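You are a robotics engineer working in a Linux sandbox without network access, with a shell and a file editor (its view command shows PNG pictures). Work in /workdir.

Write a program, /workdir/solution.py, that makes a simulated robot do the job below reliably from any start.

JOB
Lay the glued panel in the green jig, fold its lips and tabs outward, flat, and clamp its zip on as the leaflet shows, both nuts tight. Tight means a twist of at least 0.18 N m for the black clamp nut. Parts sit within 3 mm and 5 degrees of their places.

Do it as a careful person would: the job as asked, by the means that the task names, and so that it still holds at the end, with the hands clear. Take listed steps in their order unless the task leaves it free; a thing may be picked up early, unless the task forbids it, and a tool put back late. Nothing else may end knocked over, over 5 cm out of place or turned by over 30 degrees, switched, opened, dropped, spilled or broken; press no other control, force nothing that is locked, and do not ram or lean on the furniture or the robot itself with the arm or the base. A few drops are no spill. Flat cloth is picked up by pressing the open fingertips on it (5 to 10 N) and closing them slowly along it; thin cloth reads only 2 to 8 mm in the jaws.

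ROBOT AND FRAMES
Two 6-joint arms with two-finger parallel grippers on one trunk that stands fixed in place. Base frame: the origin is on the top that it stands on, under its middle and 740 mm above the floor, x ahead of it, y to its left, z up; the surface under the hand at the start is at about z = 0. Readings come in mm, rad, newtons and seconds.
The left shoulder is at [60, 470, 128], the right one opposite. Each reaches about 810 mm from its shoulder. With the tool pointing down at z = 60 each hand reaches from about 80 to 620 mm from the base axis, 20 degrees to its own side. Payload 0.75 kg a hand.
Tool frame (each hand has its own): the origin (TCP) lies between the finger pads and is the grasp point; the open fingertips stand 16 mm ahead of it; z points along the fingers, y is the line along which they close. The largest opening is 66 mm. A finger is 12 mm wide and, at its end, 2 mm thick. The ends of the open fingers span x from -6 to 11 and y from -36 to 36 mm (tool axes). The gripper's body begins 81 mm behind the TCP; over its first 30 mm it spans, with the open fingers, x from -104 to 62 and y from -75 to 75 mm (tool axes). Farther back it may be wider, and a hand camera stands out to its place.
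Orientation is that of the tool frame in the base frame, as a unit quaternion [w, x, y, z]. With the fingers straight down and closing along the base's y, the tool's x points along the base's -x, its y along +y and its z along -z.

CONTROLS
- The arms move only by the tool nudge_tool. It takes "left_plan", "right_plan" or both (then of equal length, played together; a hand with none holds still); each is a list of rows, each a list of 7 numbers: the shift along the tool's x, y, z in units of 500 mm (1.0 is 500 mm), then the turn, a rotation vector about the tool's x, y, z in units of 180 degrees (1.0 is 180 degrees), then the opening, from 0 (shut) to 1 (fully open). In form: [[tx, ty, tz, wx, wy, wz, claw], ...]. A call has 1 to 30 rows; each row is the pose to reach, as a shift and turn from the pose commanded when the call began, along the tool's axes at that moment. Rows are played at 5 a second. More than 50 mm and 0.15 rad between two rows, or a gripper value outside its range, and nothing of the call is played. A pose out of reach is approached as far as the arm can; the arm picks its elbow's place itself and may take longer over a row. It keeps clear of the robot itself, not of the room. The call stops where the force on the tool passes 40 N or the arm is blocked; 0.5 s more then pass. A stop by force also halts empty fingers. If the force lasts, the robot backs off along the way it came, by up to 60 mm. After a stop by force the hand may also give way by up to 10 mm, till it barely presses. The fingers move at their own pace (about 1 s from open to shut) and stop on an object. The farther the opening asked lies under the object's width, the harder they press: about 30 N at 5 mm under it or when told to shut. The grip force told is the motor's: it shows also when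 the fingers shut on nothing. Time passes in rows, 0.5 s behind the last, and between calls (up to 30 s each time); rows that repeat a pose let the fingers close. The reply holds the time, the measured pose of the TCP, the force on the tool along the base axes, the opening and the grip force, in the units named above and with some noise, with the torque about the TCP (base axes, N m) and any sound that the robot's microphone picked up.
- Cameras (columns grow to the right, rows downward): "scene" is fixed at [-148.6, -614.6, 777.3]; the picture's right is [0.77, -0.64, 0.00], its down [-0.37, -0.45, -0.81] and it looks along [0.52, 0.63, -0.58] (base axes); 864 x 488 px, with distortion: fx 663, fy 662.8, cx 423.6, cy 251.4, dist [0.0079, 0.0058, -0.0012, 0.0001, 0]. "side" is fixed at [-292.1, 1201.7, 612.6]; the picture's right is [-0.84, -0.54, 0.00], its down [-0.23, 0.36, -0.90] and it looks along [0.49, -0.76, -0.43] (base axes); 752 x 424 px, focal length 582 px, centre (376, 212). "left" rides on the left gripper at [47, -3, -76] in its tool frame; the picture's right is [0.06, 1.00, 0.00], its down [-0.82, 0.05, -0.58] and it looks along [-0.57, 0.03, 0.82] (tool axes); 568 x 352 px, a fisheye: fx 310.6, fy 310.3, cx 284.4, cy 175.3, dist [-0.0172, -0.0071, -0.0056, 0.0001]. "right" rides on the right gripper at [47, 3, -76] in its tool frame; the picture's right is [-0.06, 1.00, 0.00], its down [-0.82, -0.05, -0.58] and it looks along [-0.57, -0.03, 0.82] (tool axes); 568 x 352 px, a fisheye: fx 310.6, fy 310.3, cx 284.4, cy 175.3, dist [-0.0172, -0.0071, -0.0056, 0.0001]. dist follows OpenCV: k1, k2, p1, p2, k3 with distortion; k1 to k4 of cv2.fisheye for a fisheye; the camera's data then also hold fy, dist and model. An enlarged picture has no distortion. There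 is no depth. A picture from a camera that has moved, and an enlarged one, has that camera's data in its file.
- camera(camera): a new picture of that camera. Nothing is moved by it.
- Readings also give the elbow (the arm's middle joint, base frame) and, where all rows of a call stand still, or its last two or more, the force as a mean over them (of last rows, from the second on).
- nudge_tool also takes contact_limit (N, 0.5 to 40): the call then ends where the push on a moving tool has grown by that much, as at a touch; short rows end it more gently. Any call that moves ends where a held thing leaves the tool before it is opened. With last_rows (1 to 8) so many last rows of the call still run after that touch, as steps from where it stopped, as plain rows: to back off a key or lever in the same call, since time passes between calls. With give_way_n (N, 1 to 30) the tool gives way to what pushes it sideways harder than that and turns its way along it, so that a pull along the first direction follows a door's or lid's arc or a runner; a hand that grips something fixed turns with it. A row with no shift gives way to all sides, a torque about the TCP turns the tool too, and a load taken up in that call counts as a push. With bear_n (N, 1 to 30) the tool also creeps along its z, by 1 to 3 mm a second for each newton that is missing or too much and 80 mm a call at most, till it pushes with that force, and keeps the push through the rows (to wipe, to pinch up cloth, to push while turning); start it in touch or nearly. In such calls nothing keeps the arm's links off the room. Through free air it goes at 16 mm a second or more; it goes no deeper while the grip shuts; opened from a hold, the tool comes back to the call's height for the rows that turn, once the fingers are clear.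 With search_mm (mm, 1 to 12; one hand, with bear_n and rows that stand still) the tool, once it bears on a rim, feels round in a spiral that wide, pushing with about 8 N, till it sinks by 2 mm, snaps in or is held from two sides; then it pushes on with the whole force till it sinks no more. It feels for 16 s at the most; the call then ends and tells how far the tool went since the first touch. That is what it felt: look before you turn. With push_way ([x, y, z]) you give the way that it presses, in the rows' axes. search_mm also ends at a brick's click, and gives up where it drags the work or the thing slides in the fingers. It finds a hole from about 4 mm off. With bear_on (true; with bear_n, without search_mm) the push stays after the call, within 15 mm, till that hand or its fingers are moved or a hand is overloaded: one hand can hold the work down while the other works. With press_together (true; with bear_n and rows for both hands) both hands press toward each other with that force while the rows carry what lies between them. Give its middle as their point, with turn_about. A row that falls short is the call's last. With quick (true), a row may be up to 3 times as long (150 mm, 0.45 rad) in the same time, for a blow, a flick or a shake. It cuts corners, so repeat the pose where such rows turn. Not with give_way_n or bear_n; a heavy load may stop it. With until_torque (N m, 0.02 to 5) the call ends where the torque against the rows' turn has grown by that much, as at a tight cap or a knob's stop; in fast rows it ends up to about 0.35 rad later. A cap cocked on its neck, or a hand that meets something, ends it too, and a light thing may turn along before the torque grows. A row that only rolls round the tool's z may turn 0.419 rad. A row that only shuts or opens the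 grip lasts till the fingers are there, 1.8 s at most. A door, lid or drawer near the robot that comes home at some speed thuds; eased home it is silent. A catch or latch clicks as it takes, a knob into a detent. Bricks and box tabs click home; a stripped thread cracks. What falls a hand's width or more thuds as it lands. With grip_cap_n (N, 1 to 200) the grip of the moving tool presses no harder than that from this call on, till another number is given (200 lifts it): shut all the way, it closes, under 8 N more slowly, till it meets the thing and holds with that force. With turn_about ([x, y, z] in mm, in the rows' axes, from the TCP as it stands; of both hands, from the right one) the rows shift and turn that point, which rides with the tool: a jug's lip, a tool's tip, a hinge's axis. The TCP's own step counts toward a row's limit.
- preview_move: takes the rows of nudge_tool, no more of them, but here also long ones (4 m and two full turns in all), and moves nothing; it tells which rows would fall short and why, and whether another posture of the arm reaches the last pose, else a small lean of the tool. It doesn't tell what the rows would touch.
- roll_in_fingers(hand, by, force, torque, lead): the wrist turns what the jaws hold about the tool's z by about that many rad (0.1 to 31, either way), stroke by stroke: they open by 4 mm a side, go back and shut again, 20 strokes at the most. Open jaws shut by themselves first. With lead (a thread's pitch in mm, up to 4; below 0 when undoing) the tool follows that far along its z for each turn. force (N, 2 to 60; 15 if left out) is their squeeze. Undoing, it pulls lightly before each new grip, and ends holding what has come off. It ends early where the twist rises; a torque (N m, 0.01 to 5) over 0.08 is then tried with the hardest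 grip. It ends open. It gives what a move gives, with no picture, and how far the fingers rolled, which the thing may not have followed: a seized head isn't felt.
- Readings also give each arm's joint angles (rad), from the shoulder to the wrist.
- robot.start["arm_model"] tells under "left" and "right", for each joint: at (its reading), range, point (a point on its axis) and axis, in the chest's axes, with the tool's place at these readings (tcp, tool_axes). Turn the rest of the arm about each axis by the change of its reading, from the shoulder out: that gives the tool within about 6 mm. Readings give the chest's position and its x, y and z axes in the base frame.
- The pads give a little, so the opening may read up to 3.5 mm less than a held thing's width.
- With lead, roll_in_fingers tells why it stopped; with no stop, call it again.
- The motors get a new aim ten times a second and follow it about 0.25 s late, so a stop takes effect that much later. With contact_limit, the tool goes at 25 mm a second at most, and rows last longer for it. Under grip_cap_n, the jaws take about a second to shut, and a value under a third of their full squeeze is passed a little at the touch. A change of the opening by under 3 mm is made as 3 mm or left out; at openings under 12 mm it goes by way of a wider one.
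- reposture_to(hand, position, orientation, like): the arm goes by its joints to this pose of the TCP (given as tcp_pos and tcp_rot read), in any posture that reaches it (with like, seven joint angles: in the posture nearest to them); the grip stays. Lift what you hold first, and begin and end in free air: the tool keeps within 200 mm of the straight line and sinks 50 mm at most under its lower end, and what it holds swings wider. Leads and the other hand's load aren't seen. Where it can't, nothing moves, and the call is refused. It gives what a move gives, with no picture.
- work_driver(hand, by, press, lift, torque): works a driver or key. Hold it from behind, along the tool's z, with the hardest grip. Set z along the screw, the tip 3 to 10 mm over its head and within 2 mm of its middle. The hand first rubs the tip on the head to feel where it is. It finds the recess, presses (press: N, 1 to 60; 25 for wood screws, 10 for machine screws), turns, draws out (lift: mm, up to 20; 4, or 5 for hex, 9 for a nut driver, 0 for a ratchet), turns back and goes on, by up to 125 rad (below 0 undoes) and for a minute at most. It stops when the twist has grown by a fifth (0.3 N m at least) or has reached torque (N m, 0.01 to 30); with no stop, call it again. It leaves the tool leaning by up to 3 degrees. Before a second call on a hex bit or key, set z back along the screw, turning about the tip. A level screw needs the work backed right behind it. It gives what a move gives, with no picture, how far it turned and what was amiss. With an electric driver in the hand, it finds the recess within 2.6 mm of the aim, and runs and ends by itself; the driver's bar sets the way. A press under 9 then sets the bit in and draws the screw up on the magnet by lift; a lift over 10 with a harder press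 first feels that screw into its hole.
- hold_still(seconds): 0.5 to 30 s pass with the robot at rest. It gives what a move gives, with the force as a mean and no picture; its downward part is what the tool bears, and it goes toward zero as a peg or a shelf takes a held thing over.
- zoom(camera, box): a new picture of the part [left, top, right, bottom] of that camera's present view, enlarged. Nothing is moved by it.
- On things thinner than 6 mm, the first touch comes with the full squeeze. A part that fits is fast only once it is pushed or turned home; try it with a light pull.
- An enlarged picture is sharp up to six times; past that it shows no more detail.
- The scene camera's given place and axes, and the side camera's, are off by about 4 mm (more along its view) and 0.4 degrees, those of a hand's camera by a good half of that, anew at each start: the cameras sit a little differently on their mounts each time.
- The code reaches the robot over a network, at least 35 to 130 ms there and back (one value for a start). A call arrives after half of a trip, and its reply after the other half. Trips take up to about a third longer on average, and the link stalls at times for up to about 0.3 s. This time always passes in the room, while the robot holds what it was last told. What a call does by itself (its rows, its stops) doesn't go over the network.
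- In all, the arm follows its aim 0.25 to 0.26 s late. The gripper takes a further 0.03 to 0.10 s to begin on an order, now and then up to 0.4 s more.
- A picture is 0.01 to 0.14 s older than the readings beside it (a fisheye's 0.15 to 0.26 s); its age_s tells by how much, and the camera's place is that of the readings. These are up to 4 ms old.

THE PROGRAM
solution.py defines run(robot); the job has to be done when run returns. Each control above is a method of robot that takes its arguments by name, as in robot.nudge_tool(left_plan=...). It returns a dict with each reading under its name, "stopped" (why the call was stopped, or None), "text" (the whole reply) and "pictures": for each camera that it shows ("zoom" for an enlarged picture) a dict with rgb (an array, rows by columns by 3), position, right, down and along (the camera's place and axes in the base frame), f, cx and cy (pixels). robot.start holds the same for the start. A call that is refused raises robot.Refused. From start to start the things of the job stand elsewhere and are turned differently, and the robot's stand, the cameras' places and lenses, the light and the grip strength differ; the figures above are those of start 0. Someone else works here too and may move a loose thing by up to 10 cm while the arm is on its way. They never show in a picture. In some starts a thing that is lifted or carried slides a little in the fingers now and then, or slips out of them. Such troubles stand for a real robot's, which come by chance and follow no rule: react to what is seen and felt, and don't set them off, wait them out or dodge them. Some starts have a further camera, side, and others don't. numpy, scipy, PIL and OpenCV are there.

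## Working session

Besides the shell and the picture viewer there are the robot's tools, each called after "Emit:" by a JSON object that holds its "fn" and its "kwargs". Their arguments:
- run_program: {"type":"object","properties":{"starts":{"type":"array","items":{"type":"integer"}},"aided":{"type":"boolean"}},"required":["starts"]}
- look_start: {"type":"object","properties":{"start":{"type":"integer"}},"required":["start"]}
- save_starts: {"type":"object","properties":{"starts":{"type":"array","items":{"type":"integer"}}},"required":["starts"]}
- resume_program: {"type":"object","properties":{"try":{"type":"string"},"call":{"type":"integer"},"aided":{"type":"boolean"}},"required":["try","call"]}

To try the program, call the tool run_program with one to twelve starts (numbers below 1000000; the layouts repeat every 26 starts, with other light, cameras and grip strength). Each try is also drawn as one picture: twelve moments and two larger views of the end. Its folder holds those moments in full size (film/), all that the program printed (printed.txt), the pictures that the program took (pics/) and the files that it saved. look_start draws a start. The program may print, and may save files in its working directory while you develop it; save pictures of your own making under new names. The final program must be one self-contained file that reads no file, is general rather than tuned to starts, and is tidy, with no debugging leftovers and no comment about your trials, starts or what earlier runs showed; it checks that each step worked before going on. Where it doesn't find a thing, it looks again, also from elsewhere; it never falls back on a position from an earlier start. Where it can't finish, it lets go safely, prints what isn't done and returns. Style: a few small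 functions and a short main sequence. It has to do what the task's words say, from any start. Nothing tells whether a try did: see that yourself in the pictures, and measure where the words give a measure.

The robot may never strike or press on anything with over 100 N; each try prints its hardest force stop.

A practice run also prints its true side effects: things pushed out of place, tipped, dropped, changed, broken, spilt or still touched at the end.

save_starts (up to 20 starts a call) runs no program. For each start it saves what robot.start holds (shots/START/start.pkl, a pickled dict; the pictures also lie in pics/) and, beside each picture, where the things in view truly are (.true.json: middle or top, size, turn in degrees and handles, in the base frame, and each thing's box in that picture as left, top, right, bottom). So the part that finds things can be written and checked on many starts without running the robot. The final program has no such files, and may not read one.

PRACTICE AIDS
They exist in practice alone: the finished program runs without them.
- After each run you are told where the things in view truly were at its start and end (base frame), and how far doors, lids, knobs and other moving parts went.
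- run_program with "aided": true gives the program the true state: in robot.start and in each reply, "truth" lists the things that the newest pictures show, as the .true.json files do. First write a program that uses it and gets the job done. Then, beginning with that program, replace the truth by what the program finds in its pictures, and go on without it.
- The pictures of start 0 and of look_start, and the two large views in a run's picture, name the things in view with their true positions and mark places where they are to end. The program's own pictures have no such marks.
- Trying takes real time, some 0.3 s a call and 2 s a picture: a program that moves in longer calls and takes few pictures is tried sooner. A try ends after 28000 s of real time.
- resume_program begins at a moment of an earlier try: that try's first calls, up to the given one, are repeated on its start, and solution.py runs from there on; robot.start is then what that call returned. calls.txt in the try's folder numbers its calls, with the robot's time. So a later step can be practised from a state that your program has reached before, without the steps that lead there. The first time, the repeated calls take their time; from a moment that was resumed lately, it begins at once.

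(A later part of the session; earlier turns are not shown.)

```bash
cd /workdir; cat src/c_vision.py src/d_arm.py
```

```text
# ---------------------------------------------------------------- pictures

class Picture:
    """One picture with its lens.  Camera axes: x right, y down, z along the view."""

    def __init__(self, data):
        self.lens = {k: v for k, v in data.items() if k != 'rgb'}
        self.told = pose(np.c_[data['right'], data['down'], data['along']], data['position'])
        self.rgb = cv2.GaussianBlur(np.asarray(data['rgb'], np.float32), (0, 0), .6)
        self.size = np.array(self.rgb.shape[1::-1])
        self.tones, self.maps = None, {}

    def project(self, points):
        lens, (x, y, z) = self.lens, np.moveaxis(points, -1, 0)
        k, r = lens.get('dist', np.zeros(5)), np.maximum(np.hypot(x, y), 1e-9)
        if lens.get('model') == 'fisheye':
            t = np.minimum(np.arctan2(r, z), 1.4)
            s = t * (1 + k[0] * t ** 2 + k[1] * t ** 4 + k[2] * t ** 6 + k[3] * t ** 8) / r
            a, b = x * s, y * s
        else:
            a, b = x / np.maximum(z, .2 * r), y / np.maximum(z, .2 * r)
            r2 = np.minimum(a * a + b * b, 1)
            s = 1 + k[0] * r2 + k[1] * r2 ** 2 + k[4] * r2 ** 3
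            a, b = (a * s + 2 * k[2] * a * b + k[3] * (r2 + 2 * a * a),
                    b * s + 2 * k[3] * a * b + k[2] * (r2 + 2 * b * b))
        return np.stack([lens['cx'] + lens['f'] * a, lens['cy'] + lens.get('fy', lens['f']) * b], -1)

    def rays(self, pixels):
        """Approximate directions of view."""
        a, b = np.moveaxis((pixels - (self.lens['cx'], self.lens['cy'])) / self.lens['f'], -1, 0)
        if self.lens.get('model') != 'fisheye':
            return np.stack([a, b, np.ones_like(a)], -1)
        r, k = np.maximum(np.hypot(a, b), 1e-9), self.lens['dist']
        t = r / (1 + k[0] * r ** 2 + k[1] * r ** 4 + k[2] * r ** 6)
        return np.stack([a * np.sin(t) / r, b * np.sin(t) / r, np.cos(t)], -1)

    @staticmethod
    def sample(image, pixels):
        pixels = pixels.astype(np.float32)
        return cv2.remap(image, pixels[..., 0], pixels[..., 1], cv2.INTER_LINEAR)

    def table_colour(self):
        """The commonest bright colour on the table's plane."""
        grid = np.mgrid[100:560:8, -350:520:8, 0:1].reshape(3, -1).T
        pixels = self.project(apply(inv(self.told), grid))
        colours = self.sample(self.rgb, pixels[None, ((pixels > 1) & (pixels < self.size - 2)).all(1)])[0] + 1
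        colours = colours[colours.mean(1) > .7 * np.percentile(colours.mean(1), 85)]
        hues = np.log(colours[:, [0, 2]] / colours[:, [1]])
        near = norm(hues[:, None] - hues[None, ::3], axis=2) < .03
        return np.median(colours[::3][near[near.sum(1).argmax()]], 0)

    def balance(self, table):
        scaled = (self.rgb + 6) / (table + 6).astype(np.float32)
        red, green, blue = np.moveaxis(np.log(scaled), -1, 0)
        self.tones = (np.log(scaled.mean(2)), red - green, blue - green)

    def colour(self, name):
        if name not in self.maps:
            self.maps[name] = COLOURS[name](*self.tones).astype(np.float32)
        return self.maps[name]

    def clear_of(self, solids, margin=1.5):
        """1 where none of the solids (pose in camera axes, hull planes) is in view."""
        grid = np.stack(np.meshgrid(np.arange(1.5, self.size[0], 4), np.arange(1.5, self.size[1], 4)), -1)
        rays, clear = self.rays(grid), np.ones(grid.shape[:2], np.float32)
        for T, planes in solids:
            rate = rays @ (T[:3, :3] @ planes[:, :3].T)
            reach = -(planes[:, :3] @ inv(T)[:3, 3] + planes[:, 3] - margin) / np.where(rate == 0, 1e-9, rate)
            clear[np.where(rate < 0, reach, 0).max(-1) < np.where(rate >= 0, reach, np.inf).min(-1)] = 0
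        return cv2.resize(cv2.erode(clear, None), tuple(self.size), interpolation=cv2.INTER_NEAREST)

    def find_edges(self, outline, pixels, normals, reach, clear):
        """Along each normal, the strongest edge with the outline's colour on its inner side only."""
        steps = np.arange(-np.ceil(reach.max()) - 3, np.ceil(reach.max()) + 3.1, .5)
        lines = pixels[:, None] + steps[:, None] * normals[:, None]
        along = (normals[:, ::-1] * (1, -1))[:, None]

        def profile(image):
            return sum(self.sample(image, lines + k * along) for k in (-1, 0, 1)) / 3

        rgb, free = profile(self.rgb), profile(clear) > .99
        colours = np.array([profile(self.colour(name)) for name in outline.colour.split()])
        slope = norm(rgb[:, 7:-5] - rgb[:, 5:-7], axis=2)
        contrast = (colours[..., 1:-11] - colours[..., 11:-1]).max(0)
        if outline.colour in SHADES:
            light = profile(self.tones[0]) * SHADES[outline.colour]
            contrast = np.maximum(contrast, colours[0, :, 1:-11] * ramp(light[:, 3:-9] - light[:, 9:-3], .08, .22))
        score = slope * np.clip(contrast - .3, 0, .5) * 2 * free[:, :-12] * free[:, 12:]
        if outline.beyond:
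            score *= profile(self.colour(outline.beyond))[:, 11:-1]
        steps = steps[6:-6]
        score *= (slope >= np.roll(slope, 1, 1)) & (slope >= np.roll(slope, -1, 1)) & (abs(steps) <= reach[:, None])
        score *= np.exp(-.5 * (steps / reach[:, None]) ** 2)
        i, j = np.arange(len(score)), score[:, 1:-1].argmax(1) + 1
        before, peak, after = slope[i, j - 1], slope[i, j], slope[i, j + 1]
        offsets = steps[j] + np.clip(.25 * (before - after) / (before - 2 * peak + after - 1e-6), -.25, .25)
        middle = len(steps) // 2
        return offsets, score[i, j] > 2.5, free[:, middle] & free[:, middle + 12]


# ---------------------------------------------------------------- what the robot believes

class Belief:
    """Joint covariance of the small errors of everything that is estimated; each part owns a block of it.

    The first entry is the swell: by how many pixels blur moves a thing's edges outward in the picture at hand."""

    def __init__(self):
        self.parts, self.cov = [], np.zeros((1, 1))

    def add(self, part, spread):
        start = len(self.cov)
        self.cov = np.pad(self.cov, (0, len(spread)))
        part.block = np.arange(start, len(self.cov))
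        self.parts.append(part)
        self.loosen(part.block, spread)

    def loosen(self, block, spread, keep=0.0):
        """Keep only a share of what is known about a block."""
        self.cov[block, :] *= keep
        self.cov[:, block] *= keep
        self.cov[block, block] += (1 - keep ** 2) * np.square(spread)

    def correct(self, step):
        for part in self.parts:
            part.correct(step[part.block])

    def gain(self, rates, noise):
        return self.cov @ rates.T @ inv(rates @ self.cov @ rates.T + np.diag(np.square(noise)))

    def observe(self, indices, values, noise):
        """Learn that some of the errors have these values, unless that is most unlikely."""
        if values @ np.linalg.solve(self.cov[np.ix_(indices, indices)] + np.diag(np.square(noise)), values) > 20:
            return False
        gain = self.gain(np.eye(len(self.cov))[indices], noise)
        self.cov = self.cov - gain @ self.cov[indices]
        self.correct(gain @ values)
        return True


class Thing:
    """A thing's pose: in the base frame, or in the tool frame of the hand that holds it."""

    def __init__(self, belief, model):
        self.belief, self.model, self.name = belief, model, model.name
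        self.local, self.holder, self.known = np.eye(4), None, False
        belief.add(self, np.zeros(6))

    @property
    def pose(self):
        return self.holder.tool() @ self.local if self.holder else self.local

    @property
    def solid(self):
        return self.pose, self.model.hull

    def put(self, local, spread, holder=None):
        """Spread: mm along its x, y, z, then degrees about them."""
        self.local, self.holder, self.known = local, holder, True
        self.belief.loosen(self.block, np.r_[spread[:3], rad(spread[3:])])

    def correct(self, step):
        self.local = self.local @ from_step(step)

    def reverse(self):
        """It lies the other way round."""
        self.local, signs = self.local @ turn('z', 180), np.ones(len(self.belief.cov))
        signs[self.block] = (-1, -1, 1, -1, -1, 1)
        self.belief.cov = self.belief.cov * np.outer(signs, signs)

    def doubt(self, spread):
        """It may have moved by about so much."""
        self.belief.cov[self.block, self.block] += np.square(np.r_[spread[:3], rad(spread[3:])])

    def rests_at(self, z):
        """Whether it seems to lie flat at this height; if so, take it that it does."""
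        step = to_step(inv(self.local) @ level(self.local, z))[2:5]
        return self.belief.observe(self.block[2:5], step, [.2, rad(.1), rad(.2)])


class Camera:
    """A fixed camera; its mounting error is estimated."""

    def __init__(self, robot, belief, name):
        self.robot, self.belief, self.name = robot, belief, name
        self.mount, self.table = np.eye(4), Picture(robot.start['pictures'][name]).table_colour()
        belief.add(self, self.first_spread())

    def first_spread(self):
        return np.r_[4, 4, 7, rad([.4, .4, .4])]

    def correct(self, step):
        self.mount = self.mount @ from_step(step)

    def take(self):
        picture = Picture(self.robot.camera(camera=self.name)['pictures'][self.name])
        picture.balance(self.table)
        return picture

    def eye(self, picture):
        return picture.told @ self.mount

    def blockers(self):
        return []

    def sensitivity(self, picture, thing):
        """How the errors move a thing in the camera's axes."""
        rates = np.zeros((6, len(self.belief.cov)))
        rates[:, self.block[:6]] = -np.eye(6)
        rates[:, thing.block] = adjoint(inv(self.eye(picture)) @ thing.pose)
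        return rates


def clear_view(camera, picture, solids):
    eye = inv(camera.eye(picture))
    return picture.clear_of([(eye @ T, planes) for T, planes in solids])


def match_edges(camera, picture, thing, clear, cov, widest):
    """The thing's edges as found in the picture: rates, offsets from the model (px), and which are found, in view, ends."""
    T, rates = inv(camera.eye(picture)) @ thing.pose, camera.sensitivity(picture, thing)
    matches = []
    for outline in thing.model.outlines:
        points = apply(T, outline.seen_from(inv(T)[:3, 3]))
        pixels = picture.project(points)
        slopes = np.stack([picture.project(points + .1 * e) - pixels for e in np.eye(3)], -1) / .1
        ways = np.einsum('nij,nj->ni', slopes, outline.ways @ T[:3, :3].T)
        normals = ways[:, ::-1] * (-1, 1) / (norm(ways, axis=1, keepdims=True) + 1e-9)
        inside = ((pixels > -widest) & (pixels < picture.size + widest)).all(1) & (points[:, 2] > 10)
        if inside.any():
            pull = np.einsum('ni,nij->nj', normals, slopes)[inside]
            rows = np.c_[pull, np.cross(points[inside], pull)] @ rates
            rows[:, 0] = 1
            reach = np.clip(3 * np.sqrt(abs(((rows @ cov) * rows).sum(1))) + .4 * widest, 2.5, widest)
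            edges = picture.find_edges(outline, pixels[inside], normals[inside], reach, clear)
            matches.append((rows, *edges, outline.ends[inside]))
    if not matches:
        return np.zeros((0, len(cov))), np.zeros(0), *np.zeros((3, 0), bool)
    return [np.concatenate(column) for column in zip(*matches)]


def fit(camera, picture, thing, covers=(), first_step=None, least=.45, widest=30):
    """Update the belief so that the thing's model lies on the picture's edges; undone unless it fits.

    The thing may be hidden by the fingers and by the covers."""
    belief = camera.belief
    belief.loosen([0], [.3])
    total = np.zeros(len(belief.cov)) if first_step is None else first_step.copy()
    belief.correct(total)
    clear = clear_view(camera, picture, list(covers) + camera.blockers() * (thing.model is not FINGERTIPS))
    for reach in [r for r in (30, 22, 16, 11, 8, 6, 4, 3, 2.5, 2.5) if r <= widest]:
        rows, offsets, found, shown, ends = match_edges(camera, picture, thing, clear, belief.cov, reach)
        offsets, step = offsets - total[0], np.zeros(len(total))
        for scale in (reach / 2, reach / 4, reach / 5):
            weights = found / (1 + ((offsets - rows @ step) / scale) ** 2) / max(reach / 3, 1) ** 2
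            system = np.eye(len(total)) + belief.cov @ (rows.T * weights) @ rows
            step = np.linalg.solve(system, belief.cov @ (rows.T * weights) @ (offsets + rows @ total)) - total
        belief.correct(step)
        total += step
    surprise = total @ np.linalg.solve(belief.cov + 1e-10 * np.eye(len(total)), total)
    hits = found & (abs(offsets - rows @ step) < 1)
    camera.report = f'{surprise:.1f} {hits.sum()}/{shown.sum()} e{hits[ends].sum()}/{shown[ends].sum()} s{total[0]:.2f}'  #DEV
    if surprise > 60 or hits.sum() < max(8, least * shown.sum()) or hits[ends].sum() < .3 * shown[ends].sum() - 1.5:
        belief.correct(-total)
        return False
    cov = np.linalg.solve(system, belief.cov)
    belief.cov = (cov + cov.T) / 2
    return True


def candidates(camera, picture, model, z, centre, radius, yaws, count=3):
    """Poses at height z, within a radius of a centre, at which the picture shows the model's colour and outline."""
    cell = 1.0 if model is NUT else 2.5
    half = int((abs(model.corners).max() * 1.3 + 14) / cell)
    span = np.arange(-int(radius / cell) - half, int(radius / cell) + half + 1) * cell
    xs, ys = np.meshgrid(centre[0] + span, centre[1] + span)
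    eye = inv(camera.eye(picture))
    pixels = picture.project(apply(eye, np.stack([xs, ys, np.full_like(xs, z + model.height * .6)], -1)))
    clear = picture.sample(clear_view(camera, picture, camera.blockers()), pixels)
    votes = (2 * picture.sample(picture.colour(model.colour), pixels) - 1) * clear
    best, best_yaw = np.full(xs.shape, -9.0), np.zeros(xs.shape)
    for yaw in yaws:
        body = np.zeros((2 * half + 1,) * 2, np.uint8)
        for outline, value in ((model.corners, 1), (model.hole, 0)):
            if outline is not None:
                corners = (apply(turn('z', yaw), lifted(outline, 0))[:, :2] / cell + half) * 16
                cv2.fillPoly(body, [corners.astype(np.int32)], value, shift=4)
        grown = cv2.dilate(body, cv2.getStructuringElement(cv2.MORPH_ELLIPSE, (2 * int(12 / cell) + 1,) * 2)) - body
        score = cv2.filter2D(votes, -1, body / body.sum() - grown / grown.sum(), borderType=cv2.BORDER_CONSTANT) / 2
        best_yaw[score > best] = yaw
        best = np.maximum(best, score)
    best[np.hypot(xs - centre[0], ys - centre[1]) > radius] = -9
    poses = []
    while len(poses) < count and best.max() > .25:
        k = np.unravel_index(best.argmax(), best.shape)
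        poses.append(shift(xs[k], ys[k], z) @ turn('z', best_yaw[k]))
        camera.scores = ([] if len(poses) == 1 else camera.scores) + [round(float(best[k]), 2)]  #DEV
        best[np.hypot(xs - xs[k], ys - ys[k]) < 26] = -9
    return poses


def step_to_see(camera, picture, thing, seen):
    """The likeliest correction of the belief that makes the thing appear at the pose where it is seen."""
    rates = (adjoint(inv(thing.pose) @ camera.eye(picture)) @ camera.sensitivity(picture, thing))[[0, 1, 5]]
    return camera.belief.gain(rates, [1, 1, rad(1)]) @ to_step(inv(thing.pose) @ seen)[[0, 1, 5]]


def look_up(camera, picture, image, points):
    """The image's values at a grid of points (base frame); not a number where they are hidden."""
    pixels = picture.project(apply(inv(camera.eye(picture)), points))
    values = picture.sample(image, pixels)
    values[picture.sample(clear_view(camera, picture, camera.blockers()), pixels) < .99] = np.nan
    return values
# ---------------------------------------------------------------- arms

DOWN = turn('y', 180)
JOINTS = [0, 1, 3, 4, 5, 6]                           # the readings' third joint doesn't exist on these arms
LOOSE = rad([.05, .08, .1, .1, .15, .1])              # part of the joints' error that changes with the posture
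MAX_OPENING = 66.0
WRIST, ARM_LENGTH = 200.0, 606.0                      # from the wrist to the TCP, and from the shoulder to the wrist
SAFE_HEIGHT = 85.0                                    # fingertips at this height pass over all but the leaflet
LEAFLET_FOOT, LEAFLET_SLOPE = 180.0, .7               # it stands behind the jig, at this x or more, and leans back


class Arm(Camera):
    """An arm with its hand camera.  Poses are those of the true tool, with the joints' offsets taken into account."""

    def __init__(self, robot, belief, name, jig):
        super().__init__(robot, belief, name)
        self.jig, model = jig, robot.start['arm_model'][name]
        self.axes = np.array(model['axis'])[JOINTS]
        self.axes /= norm(self.axes, axis=1, keepdims=True)
        self.pivots = np.array(model['point'])[JOINTS] + robot.start['chest position']
        self.home = np.array(model['at'])[JOINTS]
        self.home_tool = pose(np.array(model['tool_axes']).T, np.add(model['tcp'], robot.start['chest position']))
        self.limits = np.array(model['range'])[JOINTS]
        self.offsets, self.loose = np.zeros(6), np.zeros(6)
        self.bias = np.zeros(6)
        self.opening = MAX_OPENING
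        self.read(robot.start)
        self.command, self.pictured = self.joints, self.joints
        self.on_tool = inv(self.forward(self.joints)[0]) @ Picture(robot.start['pictures'][name]).told
        self.tips = Thing(belief, FINGERTIPS)

    def first_spread(self):
        return np.r_[2, 2, 3, rad([.25] * 3), rad([1.5, 1.2, 1.2, 2.5, 2, 2.5]), LOOSE]

    def correct(self, step):
        super().correct(step[:6])
        self.offsets, self.loose = self.offsets + step[6:12], self.loose + step[12:]

    def forward(self, joints):
        """The tool's pose and each joint's twist in the base frame."""
        T, twists = np.eye(4), []
        for axis, pivot, angle in zip(self.axes, self.pivots, joints - self.home):
            way = T[:3, :3] @ axis
            twists.append(np.r_[np.cross(apply(T, pivot), way), way])
            T = T @ shift(*pivot) @ from_step(np.r_[0, 0, 0, axis * angle]) @ shift(*-pivot)
        return T @ self.home_tool, np.array(twists).T

    def inverse(self, target, joints):
        for _ in range(40):
            T, twists = self.forward(joints)
            step = np.linalg.solve(adjoint(inv(T)) @ twists, to_step(inv(T) @ target))
            joints = joints + step * min(1, .3 / (abs(step).max() + 1e-12))
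            if abs(step).max() < 1e-4:
                return joints
        return None

    def read(self, reply):
        """The joint angles are told coarsely; the tool's pose refines them."""
        w, x, y, z = reply[self.name + '_tcp_rot']
        told = pose(Rotation.from_quat([x, y, z, w]).as_matrix(), reply[self.name + '_tcp_pos'])
        joints = np.array(reply[self.name + '_joint angles'])[JOINTS]
        T, twists = self.forward(joints)
        weights = np.r_[[rad(.5)] * 3, [1] * 3]
        rows = weights[:, None] * (adjoint(inv(T)) @ twists)
        self.joints = joints + np.linalg.solve(rows.T @ rows + np.eye(6), rows.T @ (weights * to_step(inv(T) @ told)))
        self.width = reply[self.name + '_gripper_width']
        self.force = np.array(reply[self.name + '_contact_force'])  #DEV
        self.twist = reply[self.name + '_wrist_torque'][2]
        self.reply = reply

    def error(self):
        return self.offsets + self.loose

    def tool(self):
        return self.forward(self.joints + self.error())[0]

    def take(self):
        keep = np.exp(-norm(self.joints - self.pictured) / .3 - .05)
        self.belief.loosen(self.block[12:], LOOSE, keep)
        self.loose, self.pictured = self.loose * keep, self.joints
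        picture = super().take()
        if not self.tips.known and self.width > MAX_OPENING - .3:
            self.tips.put(np.eye(4), [.4, .15, .2, .2, .4, .2], self)
            self.tips.known = fit(self, picture, self.tips, least=.7)
            note('tips', self.name, self.report, self.tips.known, st(self.mount), st(self.tips.local))  #DEV
        return picture

    def eye(self, picture):
        return self.tool() @ self.on_tool @ self.mount

    def blockers(self):
        return [(self.tool() @ np.diag([1, s, 1, 1]) @ shift(y=self.width / 2), FINGER) for s in (1, -1)]

    def sensitivity(self, picture, thing):
        rates = super().sensitivity(picture, thing)
        if thing.holder is not self:
            twists = adjoint(inv(self.eye(picture))) @ self.forward(self.joints + self.error())[1]
            rates[:, self.block[6:]] = -np.c_[twists, twists]
        return rates

    def route(self, targets, pace):
        """Joint readings along straight lines through the targets, one for each row."""
        joints = self.joints + self.error()
        T, path = self.forward(joints)[0], []
        for target in targets:
            step = to_step(inv(T) @ target)
            count = int(np.ceil(max(norm(step[:3]) / pace, norm(step[3:]) / min(.11, pace / 100), 1e-6)))
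            for k in range(1, count + 1):
                joints = self.inverse(between(T, target, k / count), joints)
                if joints is None or not self.allows(joints - self.error()):
                    raise Failed(f"the {self.name} hand can't reach its place")
                path.append(joints - self.error())
            T = target
        return path

    def allows(self, joints, margin=.03):
        return (joints > self.limits[:, 0] + margin).all() and (joints < self.limits[:, 1] - margin).all()

    def azimuth(self, T):
        x, y, _ = apply(T, (0, 0, -WRIST)) - self.pivots[1]
        return np.degrees(np.arctan2(y, x))

    def reaches(self, T, bend=16.0):
        """Whether the tool gets to this pose in the usual posture, with the elbow bent by at least so many degrees."""
        if norm(apply(T, (0, 0, -WRIST)) - self.pivots[1]) > ARM_LENGTH * np.cos(rad(bend) / 2):
            return False
        joints = self.inverse(T, np.array([rad(self.azimuth(T)) * self.axes[0, 2], .2, 1.7, 0, 1.25, 0]))
        return joints is not None and joints[4] > .3 and self.allows(joints - self.error(), .12)

    def raised(self, T):
        """The pose lifted to the safe height, and drawn toward the shoulder as far as the arm needs it."""
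        behind = (inv(self.jig.pose) @ T)[0, 3] - LEAFLET_FOOT if self.jig.known else -np.inf
        height = np.clip(90 + behind / LEAFLET_SLOPE, SAFE_HEIGHT, 185)
        T = shift(z=max(0, height - apply(T, (0, 0, TIP_Z))[2])) @ T
        out = apply(T, (0, 0, -WRIST)) - self.pivots[1]
        spare = np.sqrt(max((ARM_LENGTH - 6) ** 2 - out[2] ** 2, 1)) - norm(out[:2])
        return shift(*out[:2] / norm(out[:2]) * min(spare, 0)) @ T

    def travel(self, target, opening=None, pace=40.0):
        """Go up, across and down, turning the way round that the wrist allows."""
        ends = [self.raised(self.tool()), self.raised(target)]
        first, last = [self.azimuth(T) + wrap(yaw_of(T @ DOWN) - self.azimuth(T)) for T in ends]
        unturned = turn('z', first - last) @ ends[1]
        count, way = int(abs(last - first) / 18) + 1, []
        for part in np.linspace(0, 1, count + 1):
            T = turn('z', part * (last - first)) @ between(ends[0], unturned, part)
            T[:3, 3] = ends[0][:3, 3] + part * (ends[1][:3, 3] - ends[0][:3, 3])
            way.append(self.raised(T))
        self.move(*way, target, pace=pace, opening=opening)

    def friction(self, joints):
        """The command that holds these angles without strain, and how far each joint trails it either way."""
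        reach = norm((self.forward(joints)[0][:3, 3] - self.pivots[0])[:2])
        return joints + self.bias - rad([0, .003 * reach - .6, 0, 0, 0, 0]), rad([.13, .5 + .0012 * reach, .42, .17, .22, .2])

    def send(self, commands, opening=None, **options):
        """Play rows of joint commands.  False if the call was stopped."""
        self.opening = self.opening if opening is None else opening
        claw = float(np.clip(self.opening / MAX_OPENING, 0, 1))
        aims = [self.forward(self.command)[0]]
        for command in commands:
            last, T = aims[-1], self.forward(command)[0]
            step = to_step(inv(last) @ T)
            count = int(max(norm(step[:3]) / 48, norm(step[3:]) / .145)) + 1
            aims += [between(last, T, k / count) for k in range(1, count + 1)]
        for k in range(0, len(aims) - 1, 30):
            rows = [to_step(inv(aims[k]) @ T) / (500, 500, 500, np.pi, np.pi, np.pi) for T in aims[k + 1:k + 31]]
            self.read(self.robot.nudge_tool(**{self.name + '_plan': [[*row.tolist(), claw] for row in rows]}, **options))
            if self.reply['stopped']:
                self.command = self.joints
                return False
        self.command = commands[-1]
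        return True

    def follow(self, path, opening=None, free=True, **options):
        """Go through joint readings, leading each joint by its friction.  In free air, learn from where it ends."""
        start, commands = self.joints, []
        lead = self.command - self.friction(start)[0]
        for last, joints in zip([start] + path, path):
            middle, play = self.friction(joints)
            lead = np.clip(lead + (joints - last) * play / rad(.04), -play, play)
            commands.append(middle + lead)
        done = self.send(commands + [commands[-1], commands[-1], middle] * free, opening, **options)
        if done and free:
            self.bias += (joints - self.joints) * (abs(lead) >= play) * (.8 if norm(joints - start) > .1 else .4)
        return done

    def move(self, *targets, pace=40.0, opening=None, free=True):
        if not self.follow(self.route(targets, pace), opening, free):
            raise Failed(f'the {self.name} hand was stopped: {self.reply["stopped"]}')

    def touch(self, target):
        """Go to the target in short steps, or till the hand is held back; then it stops pushing."""
        start = self.tool()
        way, slack = (target - start)[:3, 3], rad(.7) * norm((start[:3, 3] - self.pivots[0])[:2])
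        aim = done = 0
        while done < norm(way) - 1:
            aim += min(3.5, norm(way) - done)
            self.follow(self.route([between(start, target, aim / norm(way))], 2), free=False)
            before, done = done, (self.tool() - start)[:3, 3] @ way / norm(way)
            note('  touch', round(aim, 1), round(done, 1), self.force)  #DEV
            if self.reply['stopped'] or (aim - done > slack and done - before < 1.8):
                break
        self.send([self.friction(self.joints)[0]])

    def settle(self, target, within=.5, levers=(40, 40, 120), tries=6):
        """Bring the fingertips to the target.  Joints stick and jump, so small errors are left to the wrist."""
        weights = np.r_[1, 1, .4, levers]
        for _ in range(tries):
            T, twists = self.forward(self.joints + self.error())
            tip = inv(T @ shift(z=TIP_Z))
            miss, rates = to_step(tip @ target @ shift(z=TIP_Z)), adjoint(tip) @ twists
            if norm(weights * miss) < within:
                break
            used = (abs(np.linalg.solve(rates, miss)) > rad(.2)) | (np.arange(6) > 2)
            step = np.zeros(6)
            step[used] = np.linalg.lstsq(weights[:, None] * rates[:, used], weights * miss, rcond=None)[0]
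            step[abs(step) < rad(.05)] = 0
            if not step.any() or not self.follow([self.joints + step]):
                break

    def roll(self, angle, **options):
        """Turn the wrist alone, clockwise as seen from behind the tool.  False if the call was stopped."""
        count = int(abs(angle) / .4) + 1
        rows = [[0, 0, 0, 0, 0, float(angle * k / count / np.pi), self.opening / MAX_OPENING] for k in range(1, count + 1)]
        self.read(self.robot.nudge_tool(**{self.name + '_plan': rows}, **options))
        self.command = self.joints if self.reply['stopped'] else self.command - np.eye(6)[5] * angle
        return not self.reply['stopped']

    def grip(self, opening, rows=4, **options):
        self.send([self.command] * rows, opening, **options)

    def holds(self, width):
        return self.opening == 0 and abs(self.width - width + 1) < 3.5
```

```bash
cd /workdir; cat src/e_find.py src/f_job.py
```

```text
# ---------------------------------------------------------------- finding things

TABLE_MIDDLE, TABLE_RADIUS = (330, 150), 480
SEEN_SPREAD = [15, 15, 6, 3, 2, 5]


class Bench:
    """The cameras, the arms and the things, with all that is believed about them."""

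    def __init__(self, robot):
        self.robot, self.belief = robot, Belief()
        self.scene = Camera(robot, self.belief, 'scene')
        self.jig, self.panel, self.zip, self.frame, self.pad, self.bar, *self.nuts = [
            Thing(self.belief, model) for model in (JIG, PANEL, ZIP, FRAME, PAD, BAR, NUT, NUT)]
        self.left, self.right = [Arm(robot, self.belief, name, self.jig) for name in ('left', 'right')]
        self.stack = []

    def park(self, arm):
        place = fingertips(shift(*arm.pivots[0][:2]), x=230, z=190)
        if norm(arm.tool()[:3, 3] - place[:3, 3]) > 40:
            arm.travel(place, MAX_OPENING)

    def use(self, arm):
        """The other arm gets out of the way."""
        self.park(self.left if arm is self.right else self.right)
        return arm

    def over_jig(self, point):
        return outside_jig(apply(inv(self.jig.pose), point)) < 0

    def fit_jig(self, arm, picture, thing=None, **options):
        covers = [part.solid for part in self.stack + [thing] if part]
        seen = fit(arm, picture, self.jig, covers, **options)
        note('jig', arm.report)  #DEV
        return seen

    def fit_thing(self, camera, picture, thing, **options):
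        """The black zip's ends can't be told from the shadows in the pockets."""
        shadows = [(self.jig.pose @ turn('z', yaw), POCKET.hull) for yaw in (0, 180) if thing.model is ZIP]
        return fit(camera, picture, thing, [] if thing.holder else shadows, **options)

    def arm_for(self, point):
        return self.use(self.left if point[1] > -25 or norm((point - self.left.pivots[0])[:2]) < 560 else self.right)


def outside_jig(point):
    """How far a point (in the jig's frame) lies outside the jig's outline."""
    return -cv2.pointPolygonTest(JIG.corners.astype(np.float32), (float(point[0]), float(point[1])), True)


def fingertips(T, x=0.0, y=0.0, z=0.0, yaw=0.0, lean=0.0):
    """The tool's pose with its fingertips at a point of T.  At yaw 0 the camera looks toward x, and the wrist leans so."""
    return T @ shift(x, y, z) @ turn('z', yaw) @ turn('y', lean) @ DOWN @ shift(-TIP_X, 0, -TIP_Z)


def go_to_view(arm, T, height, yaws):
    """Look at the origin of T from above, leaning toward the shoulder where it is far."""
    way = np.degrees(np.arctan2(*(T[:3, 3] - arm.pivots[0])[1::-1]))
    for lean in range(0, 61, 10):
        for yaw in sorted(yaws, key=lambda yaw: abs(wrap(yaw_of(T) + yaw - way))):
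            leaning = shift(*T[:3, 3]) @ turn('z', way) @ turn('y', -lean)
            view = fingertips(leaning, z=height, yaw=yaw_of(T) + yaw - way)
            if arm.reaches(view, 25):
                return arm.travel(arm.raised(view), MAX_OPENING)
    raise Failed('a thing lies too far away')


def lookouts(bench):
    """Cameras that show the table from one place after another."""
    for arm in (bench.right, bench.left):
        bench.park(arm)
    yield bench.scene
    for x, y in [(330, 130), (470, 360), (300, 470), (150, 290), (480, 540), (300, -130), (170, -90), (450, -170)]:
        arm = bench.arm_for(np.array([x, y, 0]))
        go_to_view(arm, shift(x, y), 210, [0])
        yield arm


def sightings(camera, picture, thing, z, centre, radius):
    """Poses at which the thing's outline may be in the picture, the best first."""
    model = thing.model
    yaws = {JIG: range(-45, 46, 5), PANEL: range(-180, 180, 6), NUT: [0]}.get(model, range(-90, 90, 5))
    return candidates(camera, picture, model, z, centre, radius, yaws, 6 if model is NUT else 3)


def recognise(bench, camera, picture, thing, T, least=.5):
    """Fit the thing to the picture, beginning at the pose T."""
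    if thing.model is NUT and any(n.known and n is not thing and norm((n.pose - T)[:2, 3]) < 24 for n in bench.nuts):
        return False
    spread = {JIG: [15, 15, .1, .02, .02, 4], NUT: [15, 15, 7, .1, .1, .1]}.get(thing.model, SEEN_SPREAD)
    thing.put(T, spread)
    thing.known = bench.fit_thing(camera, picture, thing, least=least + .15 * (thing.model is NUT),
                                  widest=8 if camera is bench.scene else 22)
    note('recognise', thing.name, camera.name, camera.report, thing.known, st(thing.local))  #DEV
    return thing.known


def slider_end(arm, picture, zip_):
    """1 or -1 for the end of the zip that has the slider, which is wider than the teeth; 0 if it can't be told."""
    widths = []
    for side in (1, -1):
        points = [[(x, side * y, 3) for x in np.arange(-11, 11.1, .5)] for y in range(73, 81)]
        across = look_up(arm, picture, picture.rgb, apply(zip_.pose, points)).mean(0)
        contrast = np.maximum(norm(across - np.median(across[np.r_[:6, -6:0]], 0), axis=1) - 2, 0)
        widths.append(.5 * contrast.sum() / max(contrast.max(), 6))
    note('slider', widths)  #DEV
    return int(np.sign(widths[0] - widths[1])) if abs(widths[0] - widths[1]) > 1.8 else 0


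def examine(bench, thing):
    """Measure the pose of a thing from close above the place where it is thought to be."""
    for _ in range(3):
        expected = level(thing.pose, thing.pose[2, 3])
        arm = bench.arm_for(expected[:3, 3])
        if thing.model is NUT:
            go_to_view(arm, expected, 110, range(0, 360, 30))
        else:
            go_to_view(arm, expected, 140, [0, 180])
        picture = arm.take()
        bench.fit_jig(arm, picture, thing, widest=11)
        guesses = [expected] * (thing.model is BAR) + sightings(arm, picture, thing, expected[2, 3], expected[:2, 3], 120)
        found = any(recognise(bench, arm, picture, thing, T) for T in guesses)
        show(arm, picture, [bench.jig, thing], 'examine_' + thing.name)  #DEV
        if not found:
            break
        moved = to_step(inv(expected) @ thing.pose)
        if norm(moved[:2]) < 25 and abs(wrap(np.degrees(moved[5]), 180)) < 25:
            if not bench.over_jig(thing.pose[:3, 3]):
                thing.rests_at(0 if thing.model is NUT or thing.pose[2, 3] < REST_TOP / 2 else REST_TOP)
            if thing.model is not ZIP:
                return True
            end = slider_end(arm, picture, thing)
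            if end < 0:
                thing.reverse()
            if end:
                return True
    thing.known = False
    return False


def look_aslant(bench, thing):
    """A second view of a thing in the jig, which tells how high its ends lie."""
    arm = bench.use(bench.left)
    arm.travel(fingertips(bench.jig.pose @ shift(0, 0, JIG_TOP) @ turn('y', -25), x=15, z=125), MAX_OPENING)
    picture = arm.take()
    bench.fit_jig(arm, picture, thing, widest=11)
    seen = bench.fit_thing(arm, picture, thing, widest=16)
    note('aslant', thing.name, arm.report, seen)  #DEV
    show(arm, picture, [bench.jig, thing], 'aslant_' + thing.name)  #DEV
    return seen


def locate(bench, thing):
    """Find a thing: where it was, else wherever a camera shows its like."""
    if thing.known and examine(bench, thing):
        return
    tried = []
    for camera in lookouts(bench):
        picture = camera.take()
        seen = sightings(camera, picture, thing, 0 if thing.model is NUT else REST_TOP, TABLE_MIDDLE, TABLE_RADIUS)
        for T in [thing.pose for T in seen if recognise(bench, camera, picture, thing, T)]:
            if all(norm((T - other)[:2, 3]) > 60 for other in tried):
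                tried.append(T)
                thing.put(T, SEEN_SPREAD)
                if examine(bench, thing):
                    return
    raise Failed(f'the {thing.name} was not found')


def calibrate(bench, arm, views):
    """Learn the arm's offsets from pictures of the jig."""
    jig, good = bench.jig, 0
    bench.use(arm)
    for x, y, height, yaw in views:
        go_to_view(arm, jig.pose @ shift(x, y), height, [yaw, yaw + 180])
        picture = arm.take()
        seen = candidates(arm, picture, JIG, 0, jig.pose[:2, 3], 40, yaw_of(jig.pose) + np.arange(-8, 9, 1.5), 1)
        steps = [step_to_see(arm, picture, jig, T) for T in seen if not good] + [None]
        good += any(bench.fit_jig(arm, picture, first_step=step) for step in steps)
        note('calibrate', arm.name, arm.report, good, st(jig.local), np.degrees(arm.offsets), st(arm.mount))  #DEV
        show(arm, picture, [jig], 'calibrate')  #DEV
    if good < 2:
        raise Failed(f"the {arm.name} hand's camera doesn't make out the jig")


def survey(bench):
    """Find the jig and calibrate both arms on it."""
    for camera in lookouts(bench):
        picture = camera.take()
        if any(recognise(bench, camera, picture, bench.jig, T)
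               for T in sightings(camera, picture, bench.jig, 0, TABLE_MIDDLE, TABLE_RADIUS)):
            break
    else:
        raise Failed('the jig was not found')
    calibrate(bench, bench.left, [(-110, 0, 210, 0), (-70, -10, 130, 45), (-80, 0, 110, -30), (-60, 70, 150, -90),
                                  (-20, -90, 90, -90)])
    calibrate(bench, bench.right, [(-60, -100, 200, 90), (-40, -120, 120, 45), (-20, -110, 100, 135), (0, -90, 90, -70)])


# ---------------------------------------------------------------- laying the parts in the jig

PANEL_TOP, BAR_TOP = JIG_TOP + 1.2, 40.0
SLIDE = [.3, 2, 2.5, 2.5, .7, .5]                     # how far a thing may slide in the fingers


class Handling:
    """How a part is taken and where it goes.  Heights are those of its underside, in the jig's frame."""

    def __init__(self, width, force, depth, seat, hover, floor, x=0.0, seat_x=0.0, spare=14.0):
        self.width, self.force, self.spare = width, force, spare       # between the fingers; room when they are open
        self.x, self.depth = x, depth                                  # where the fingertips go, in the part's frame
        self.seat, self.hover = shift(seat_x, 0, seat), hover          # its place; the height that clears the guides
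        self.floor = floor                                             # how low the fingertips may go there


HANDLING = {
    PANEL: Handling(33.4, 6, 6, JIG_TOP, 35, JIG_TOP - 1, x=52.5, seat_x=-WINDOW_X, spare=7.6),
    ZIP: Handling(30, 8, 6.5, 22.9, 36, PANEL_TOP - 1),
    FRAME: Handling(34, 8, 5, 24, 32, PANEL_TOP + 1.5),
    PAD: Handling(30, 12, 2, 26, 36, 27.5),
    BAR: Handling(32, 30, 5, 32, STUD_TOP + 4, 28.5),
    NUT: Handling(27, 20, -2, BAR_TOP, STUD_TOP + 4, BAR_TOP),
}


def seats(bench, thing):
    """The part's place in the jig's frame, either way round if it may be.  Frame and pad have to clear the slider."""
    seat = HANDLING[thing.model].seat
    if thing.model in (FRAME, PAD):
        zip_ = inv(bench.jig.pose) @ bench.zip.pose
        seat = level(shift(y=-zip_[1, 3]) @ zip_, seat[2, 3])
    return [seat] if thing.model in (PANEL, ZIP) else [seat, seat @ turn('z', 180)]


def seated(bench, thing, within):
    """Whether the part lies flat in its place.  The zip's ends are hard to see, but it lies flat only between them."""
    def miss():
        return min((to_step(inv(bench.jig.pose @ seat) @ thing.pose) for seat in seats(bench, thing)),
                   key=lambda step: abs(step[5]))

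    if norm(miss()[:2]) > 15 or not look_aslant(bench, thing):
        return False
    x, y, z, pitch, roll, yaw = miss()
    note('seated?', thing.name, st(from_step(miss())), truth(bench.left, thing))  #DEV
    return np.hypot(x, y / 6 if thing.model is ZIP else y) < within and z < 2.5 and abs(pitch) < rad(.55) and abs(yaw) < rad(2)


def tips_of(tool):
    """The height of the lowest corner of the fingertips."""
    return apply(tool, [(TIP_X + x, 0, TIP_Z) for x in (-4, 4)])[:, 2].min()


def grasp_at(model, y, yaw, lean):
    """The tool's pose in a part's frame, with the fingertips as deep as they are to go."""
    grasp = fingertips(np.eye(4), HANDLING[model].x, y, 0, yaw, lean)
    return shift(z=-HANDLING[model].depth - tips_of(grasp)) @ grasp


def choose_grasp(bench, thing, tried):
    """An arm and a grasp (the tool's pose in the thing's frame) that reach both the thing and its seat."""
    how = HANDLING[thing.model]
    offsets = [0, 15, -15] if thing.model is BAR else [0, 15, -15, 30, -30, 45, -45]
    options = [(abs(y) / 30 + (abs(lean) / 10) ** 1.3 + .3 * (yaw * y < 0) + .1 * (yaw > 0)
                + sum(abs(y - other) < 20 for other in tried), y, yaw, lean)
               for y in offsets for yaw in (-90, 90) for lean in range(-40, 31, 5)]
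    for bend in (30, 16):
        for _, y, yaw, lean in sorted(options):
            grasp = grasp_at(thing.model, y, yaw, lean)
            for arm in (bench.left, bench.right):
                for seat in seats(bench, thing):
                    poses = [shift(z=25) @ thing.pose, shift(z=how.hover + 10 - seat[2, 3]) @ bench.jig.pose @ seat]
                    if all(arm.reaches(T @ grasp, bend) for T in poses):
                        note('grasp', thing.name, arm.name, y, yaw, lean, bend)  #DEV
                        return bench.use(arm), grasp, seat
    raise Failed(f'no arm reaches both the {thing.name} and the jig')


def pick(bench, arm, thing, grasp, how):
    def above(height):
        return shift(z=height) @ thing.pose @ grasp

    arm.travel(above(34), how.width + how.spare)
    thing.doubt([1, 1, .1, .05, .05, .3])
    picture = arm.take()
    seen = bench.fit_thing(arm, picture, thing, widest=22)
    note('pregrasp', arm.report, st(thing.local))  #DEV
    show(arm, picture, [thing], 'pregrasp_' + thing.name)  #DEV
    if not seen:
        raise Failed(f'the {thing.name} is no longer where it was')
    ready = how.depth + thing.model.height + 7
    arm.move(above(ready), pace=10)
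    arm.settle(above(ready), within=.8)
    arm.touch(above(0))
    note('down', st(inv(above(0)) @ arm.tool()), arm.force, 'tips', tips_of(inv(thing.pose) @ arm.tool()))  #DEV
    if tips_of(inv(thing.pose) @ arm.tool()) > thing.model.height / 2 + 1.5:
        raise Failed(f"the fingers don't get down to the {thing.name}")
    arm.grip(0, 8, grip_cap_n=how.force)
    note('grip', arm.width, arm.reply[arm.name + '_grip_force'], truth(arm, thing))  #DEV
    if not arm.holds(how.width):
        raise Failed(f'the fingers missed the {thing.name}')
    miss = to_step(inv(thing.pose @ grasp) @ arm.tool())
    thing.put(inv(grasp @ from_step(miss * (1, 0, 1, 0, 1, 0))), [.8, 1, 1, .5, .7, .5], arm)
    arm.move(shift(z=20) @ arm.tool(), pace=5)
    note('lifted', arm.width, truth(arm, thing))  #DEV


def look_in_hand(bench, arm, thing, how):
    """Measure the held thing and the jig under it."""
    if not arm.holds(how.width):
        raise Failed(f'the {thing.name} has slipped out')
    thing.doubt(SLIDE)
    picture = arm.take()
    bench.fit_jig(arm, picture, thing, widest=8)
    seen = bench.fit_thing(arm, picture, thing, widest=22)
    note('in hand', seen, arm.report, st(thing.local), 'in jig', st(inv(bench.jig.pose) @ thing.pose), truth(arm, thing))  #DEV
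    show(arm, picture, [bench.jig, thing], 'inhand_' + thing.name)  #DEV


def line_up(bench, arm, thing, how, at):
    """Carry the held thing to just above its place; at(z) is the tool's pose that has it there at height z."""
    arm.travel(at(how.hover + 10), pace=30)
    look_in_hand(bench, arm, thing, how)
    arm.move(at(how.hover), pace=5)
    for _ in range(3):
        arm.settle(at(how.hover))
        aim = at(how.hover)
        look_in_hand(bench, arm, thing, how)
        if norm((aim - at(how.hover))[:2, 3]) < .7:
            break


def place(bench, arm, thing, seat, how):
    def at(z, y=0.0, tilt=0.0):
        return bench.jig.pose @ shift(0, y, z) @ turn('x', tilt) @ shift(z=-seat[2, 3]) @ seat @ inv(thing.local)

    line_up(bench, arm, thing, how, at)
    last = at(seat[2, 3])
    if thing.model in (ZIP, PAD):
        # One end dips into its pocket and is pushed up to the wall; then the other end has room.
        side = -np.sign((inv(bench.jig.pose) @ arm.tool())[1, 0])
        arm.move(at(how.hover, -4 * side), at(33, -4 * side, -3 * side), pace=3)
        note('dipped', st(inv(bench.jig.pose) @ thing.pose), arm.force, truth(arm, thing))  #DEV
        arm.move(at(33, 2.5 * side, -3 * side), pace=2, free=False)
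        note('pushed', st(inv(bench.jig.pose) @ thing.pose), arm.force, truth(arm, thing))  #DEV
        last = at(seat[2, 3] + 2, 2 * side, (-1.5 if thing.model is ZIP else -.5) * side)
    last = shift(z=max(-1, how.floor - tips_of(last))) @ last
    arm.touch(last)
    if thing.model is FRAME:                          # no guide corrects its place
        arm.settle(last)
    note('lowered', st(inv(bench.jig.pose) @ thing.pose), arm.force, truth(arm, thing))  #DEV
    arm.grip(how.width + 6, 5)
    note('released', truth(arm, thing))  #DEV
    thing.put(bench.jig.pose @ seat, SEEN_SPREAD)
    arm.move(shift(z=25) @ arm.tool(), pace=8)


def let_go(arm):
    arm.grip(max(arm.width + 6, arm.opening), 5)
    arm.move(arm.raised(arm.tool()), pace=10)


def put_back(arm, thing, origin):
    """Put down what is still in the hand where it came from, and go up."""
    if thing.holder and arm.holds(HANDLING[thing.model].width):
        with suppress(Failed):
            arm.travel(shift(z=15) @ origin, pace=30)
        arm.touch(shift(z=(origin - arm.tool())[2, 3]) @ arm.tool())
    if thing.holder:
        thing.put(level(thing.pose, 0 if thing.model is NUT else REST_TOP), SEEN_SPREAD)
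    let_go(arm)


def carry(bench, arm, thing, grasp, deliver):
    """One attempt to pick a thing up and deliver it.  False if the fingers didn't get hold of it."""
    origin, held = thing.pose @ grasp, False
    try:
        pick(bench, arm, thing, grasp, HANDLING[thing.model])
        held = True
        deliver()
    except Failed as trouble:
        print('Trying again:', trouble)
        note('trouble', trouble, arm.width, truth(arm, thing))  #DEV
        put_back(arm, thing, origin)
    return held


def lay(bench, thing):
    """Bring a part to its seat in the jig, and see that it lies there."""
    how, tried = HANDLING[thing.model], []
    for attempt in range(9):
        locate(bench, thing)
        if seated(bench, thing, min(1.5 + .2 * attempt, 2.8)):
            return bench.stack.append(thing)
        arm, grasp, seat = choose_grasp(bench, thing, tried)
        tried = [] if carry(bench, arm, thing, grasp, lambda: place(bench, arm, thing, seat, how)) else tried + [grasp[1, 3]]
    raise Failed(f"the {thing.name} can't be brought to its place")


# ---------------------------------------------------------------- folding

def fold_lips(arm, window):
    """Shut fingers go into the window and open, sweeping both lips outward; then they press them down."""
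    arm.travel(fingertips(window, z=14, yaw=-90), 0)
    arm.settle(fingertips(window, z=14, yaw=-90), within=.8)
    arm.move(fingertips(window, z=3.5, yaw=-90), pace=3)
    arm.grip(17)
    arm.move(fingertips(window, z=-3, yaw=-90), pace=2)
    note('lips', arm.force, lips(arm.robot))  #DEV
    arm.move(fingertips(window, z=14, yaw=-90), pace=5)


def fold_tab(arm, window, side):
    """Shut fingers sweep the tab outward from within the window, and press it down."""
    def at(y, z):
        return fingertips(window, 0, side * y, z, -90)

    arm.move(at(72, 14), pace=25, opening=0)
    arm.move(at(72, 3.5), pace=3)
    arm.move(at(88, 3.5), pace=3)
    arm.move(at(88, -2), pace=2)
    note('tab', arm.force, lips(arm.robot))  #DEV
    arm.move(at(88, 14), pace=5)


def window_of(panel):
    return level(panel.pose @ shift(WINDOW_X), JIG_TOP)


def folded(bench, arm, side):
    """Seen from above one end of the window, the dark lips and the tab reach this far out only if they lie flat."""
    go_to_view(arm, window_of(bench.panel) @ shift(y=side * 88), 110, [0])
    picture = arm.take()
    bench.fit_jig(arm, picture, bench.panel, widest=8)
    bench.fit_thing(arm, picture, bench.panel, widest=8)
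    edges = [[(x, side * y, 2) for x, y in [(9.7, 65), (-9, 65), (0, 89)]]]
    note('folded', side, arm.report, look_up(arm, picture, picture.tones[0], apply(window_of(bench.panel), edges)), lips(arm.robot))  #DEV
    show(arm, picture, [bench.jig, bench.panel], 'folded')  #DEV
    return (look_up(arm, picture, picture.colour('dark'), apply(window_of(bench.panel), edges)) > .5).all()


def fold(bench):
    arm = bench.use(bench.left)
    fold_lips(arm, window_of(bench.panel))
    for side in (1, -1):
        fold_tab(arm, window_of(bench.panel), side)
    if not all([folded(bench, arm, side) for side in (-1, 1)]):
        raise Failed("the lips and tabs don't all lie flat")
```

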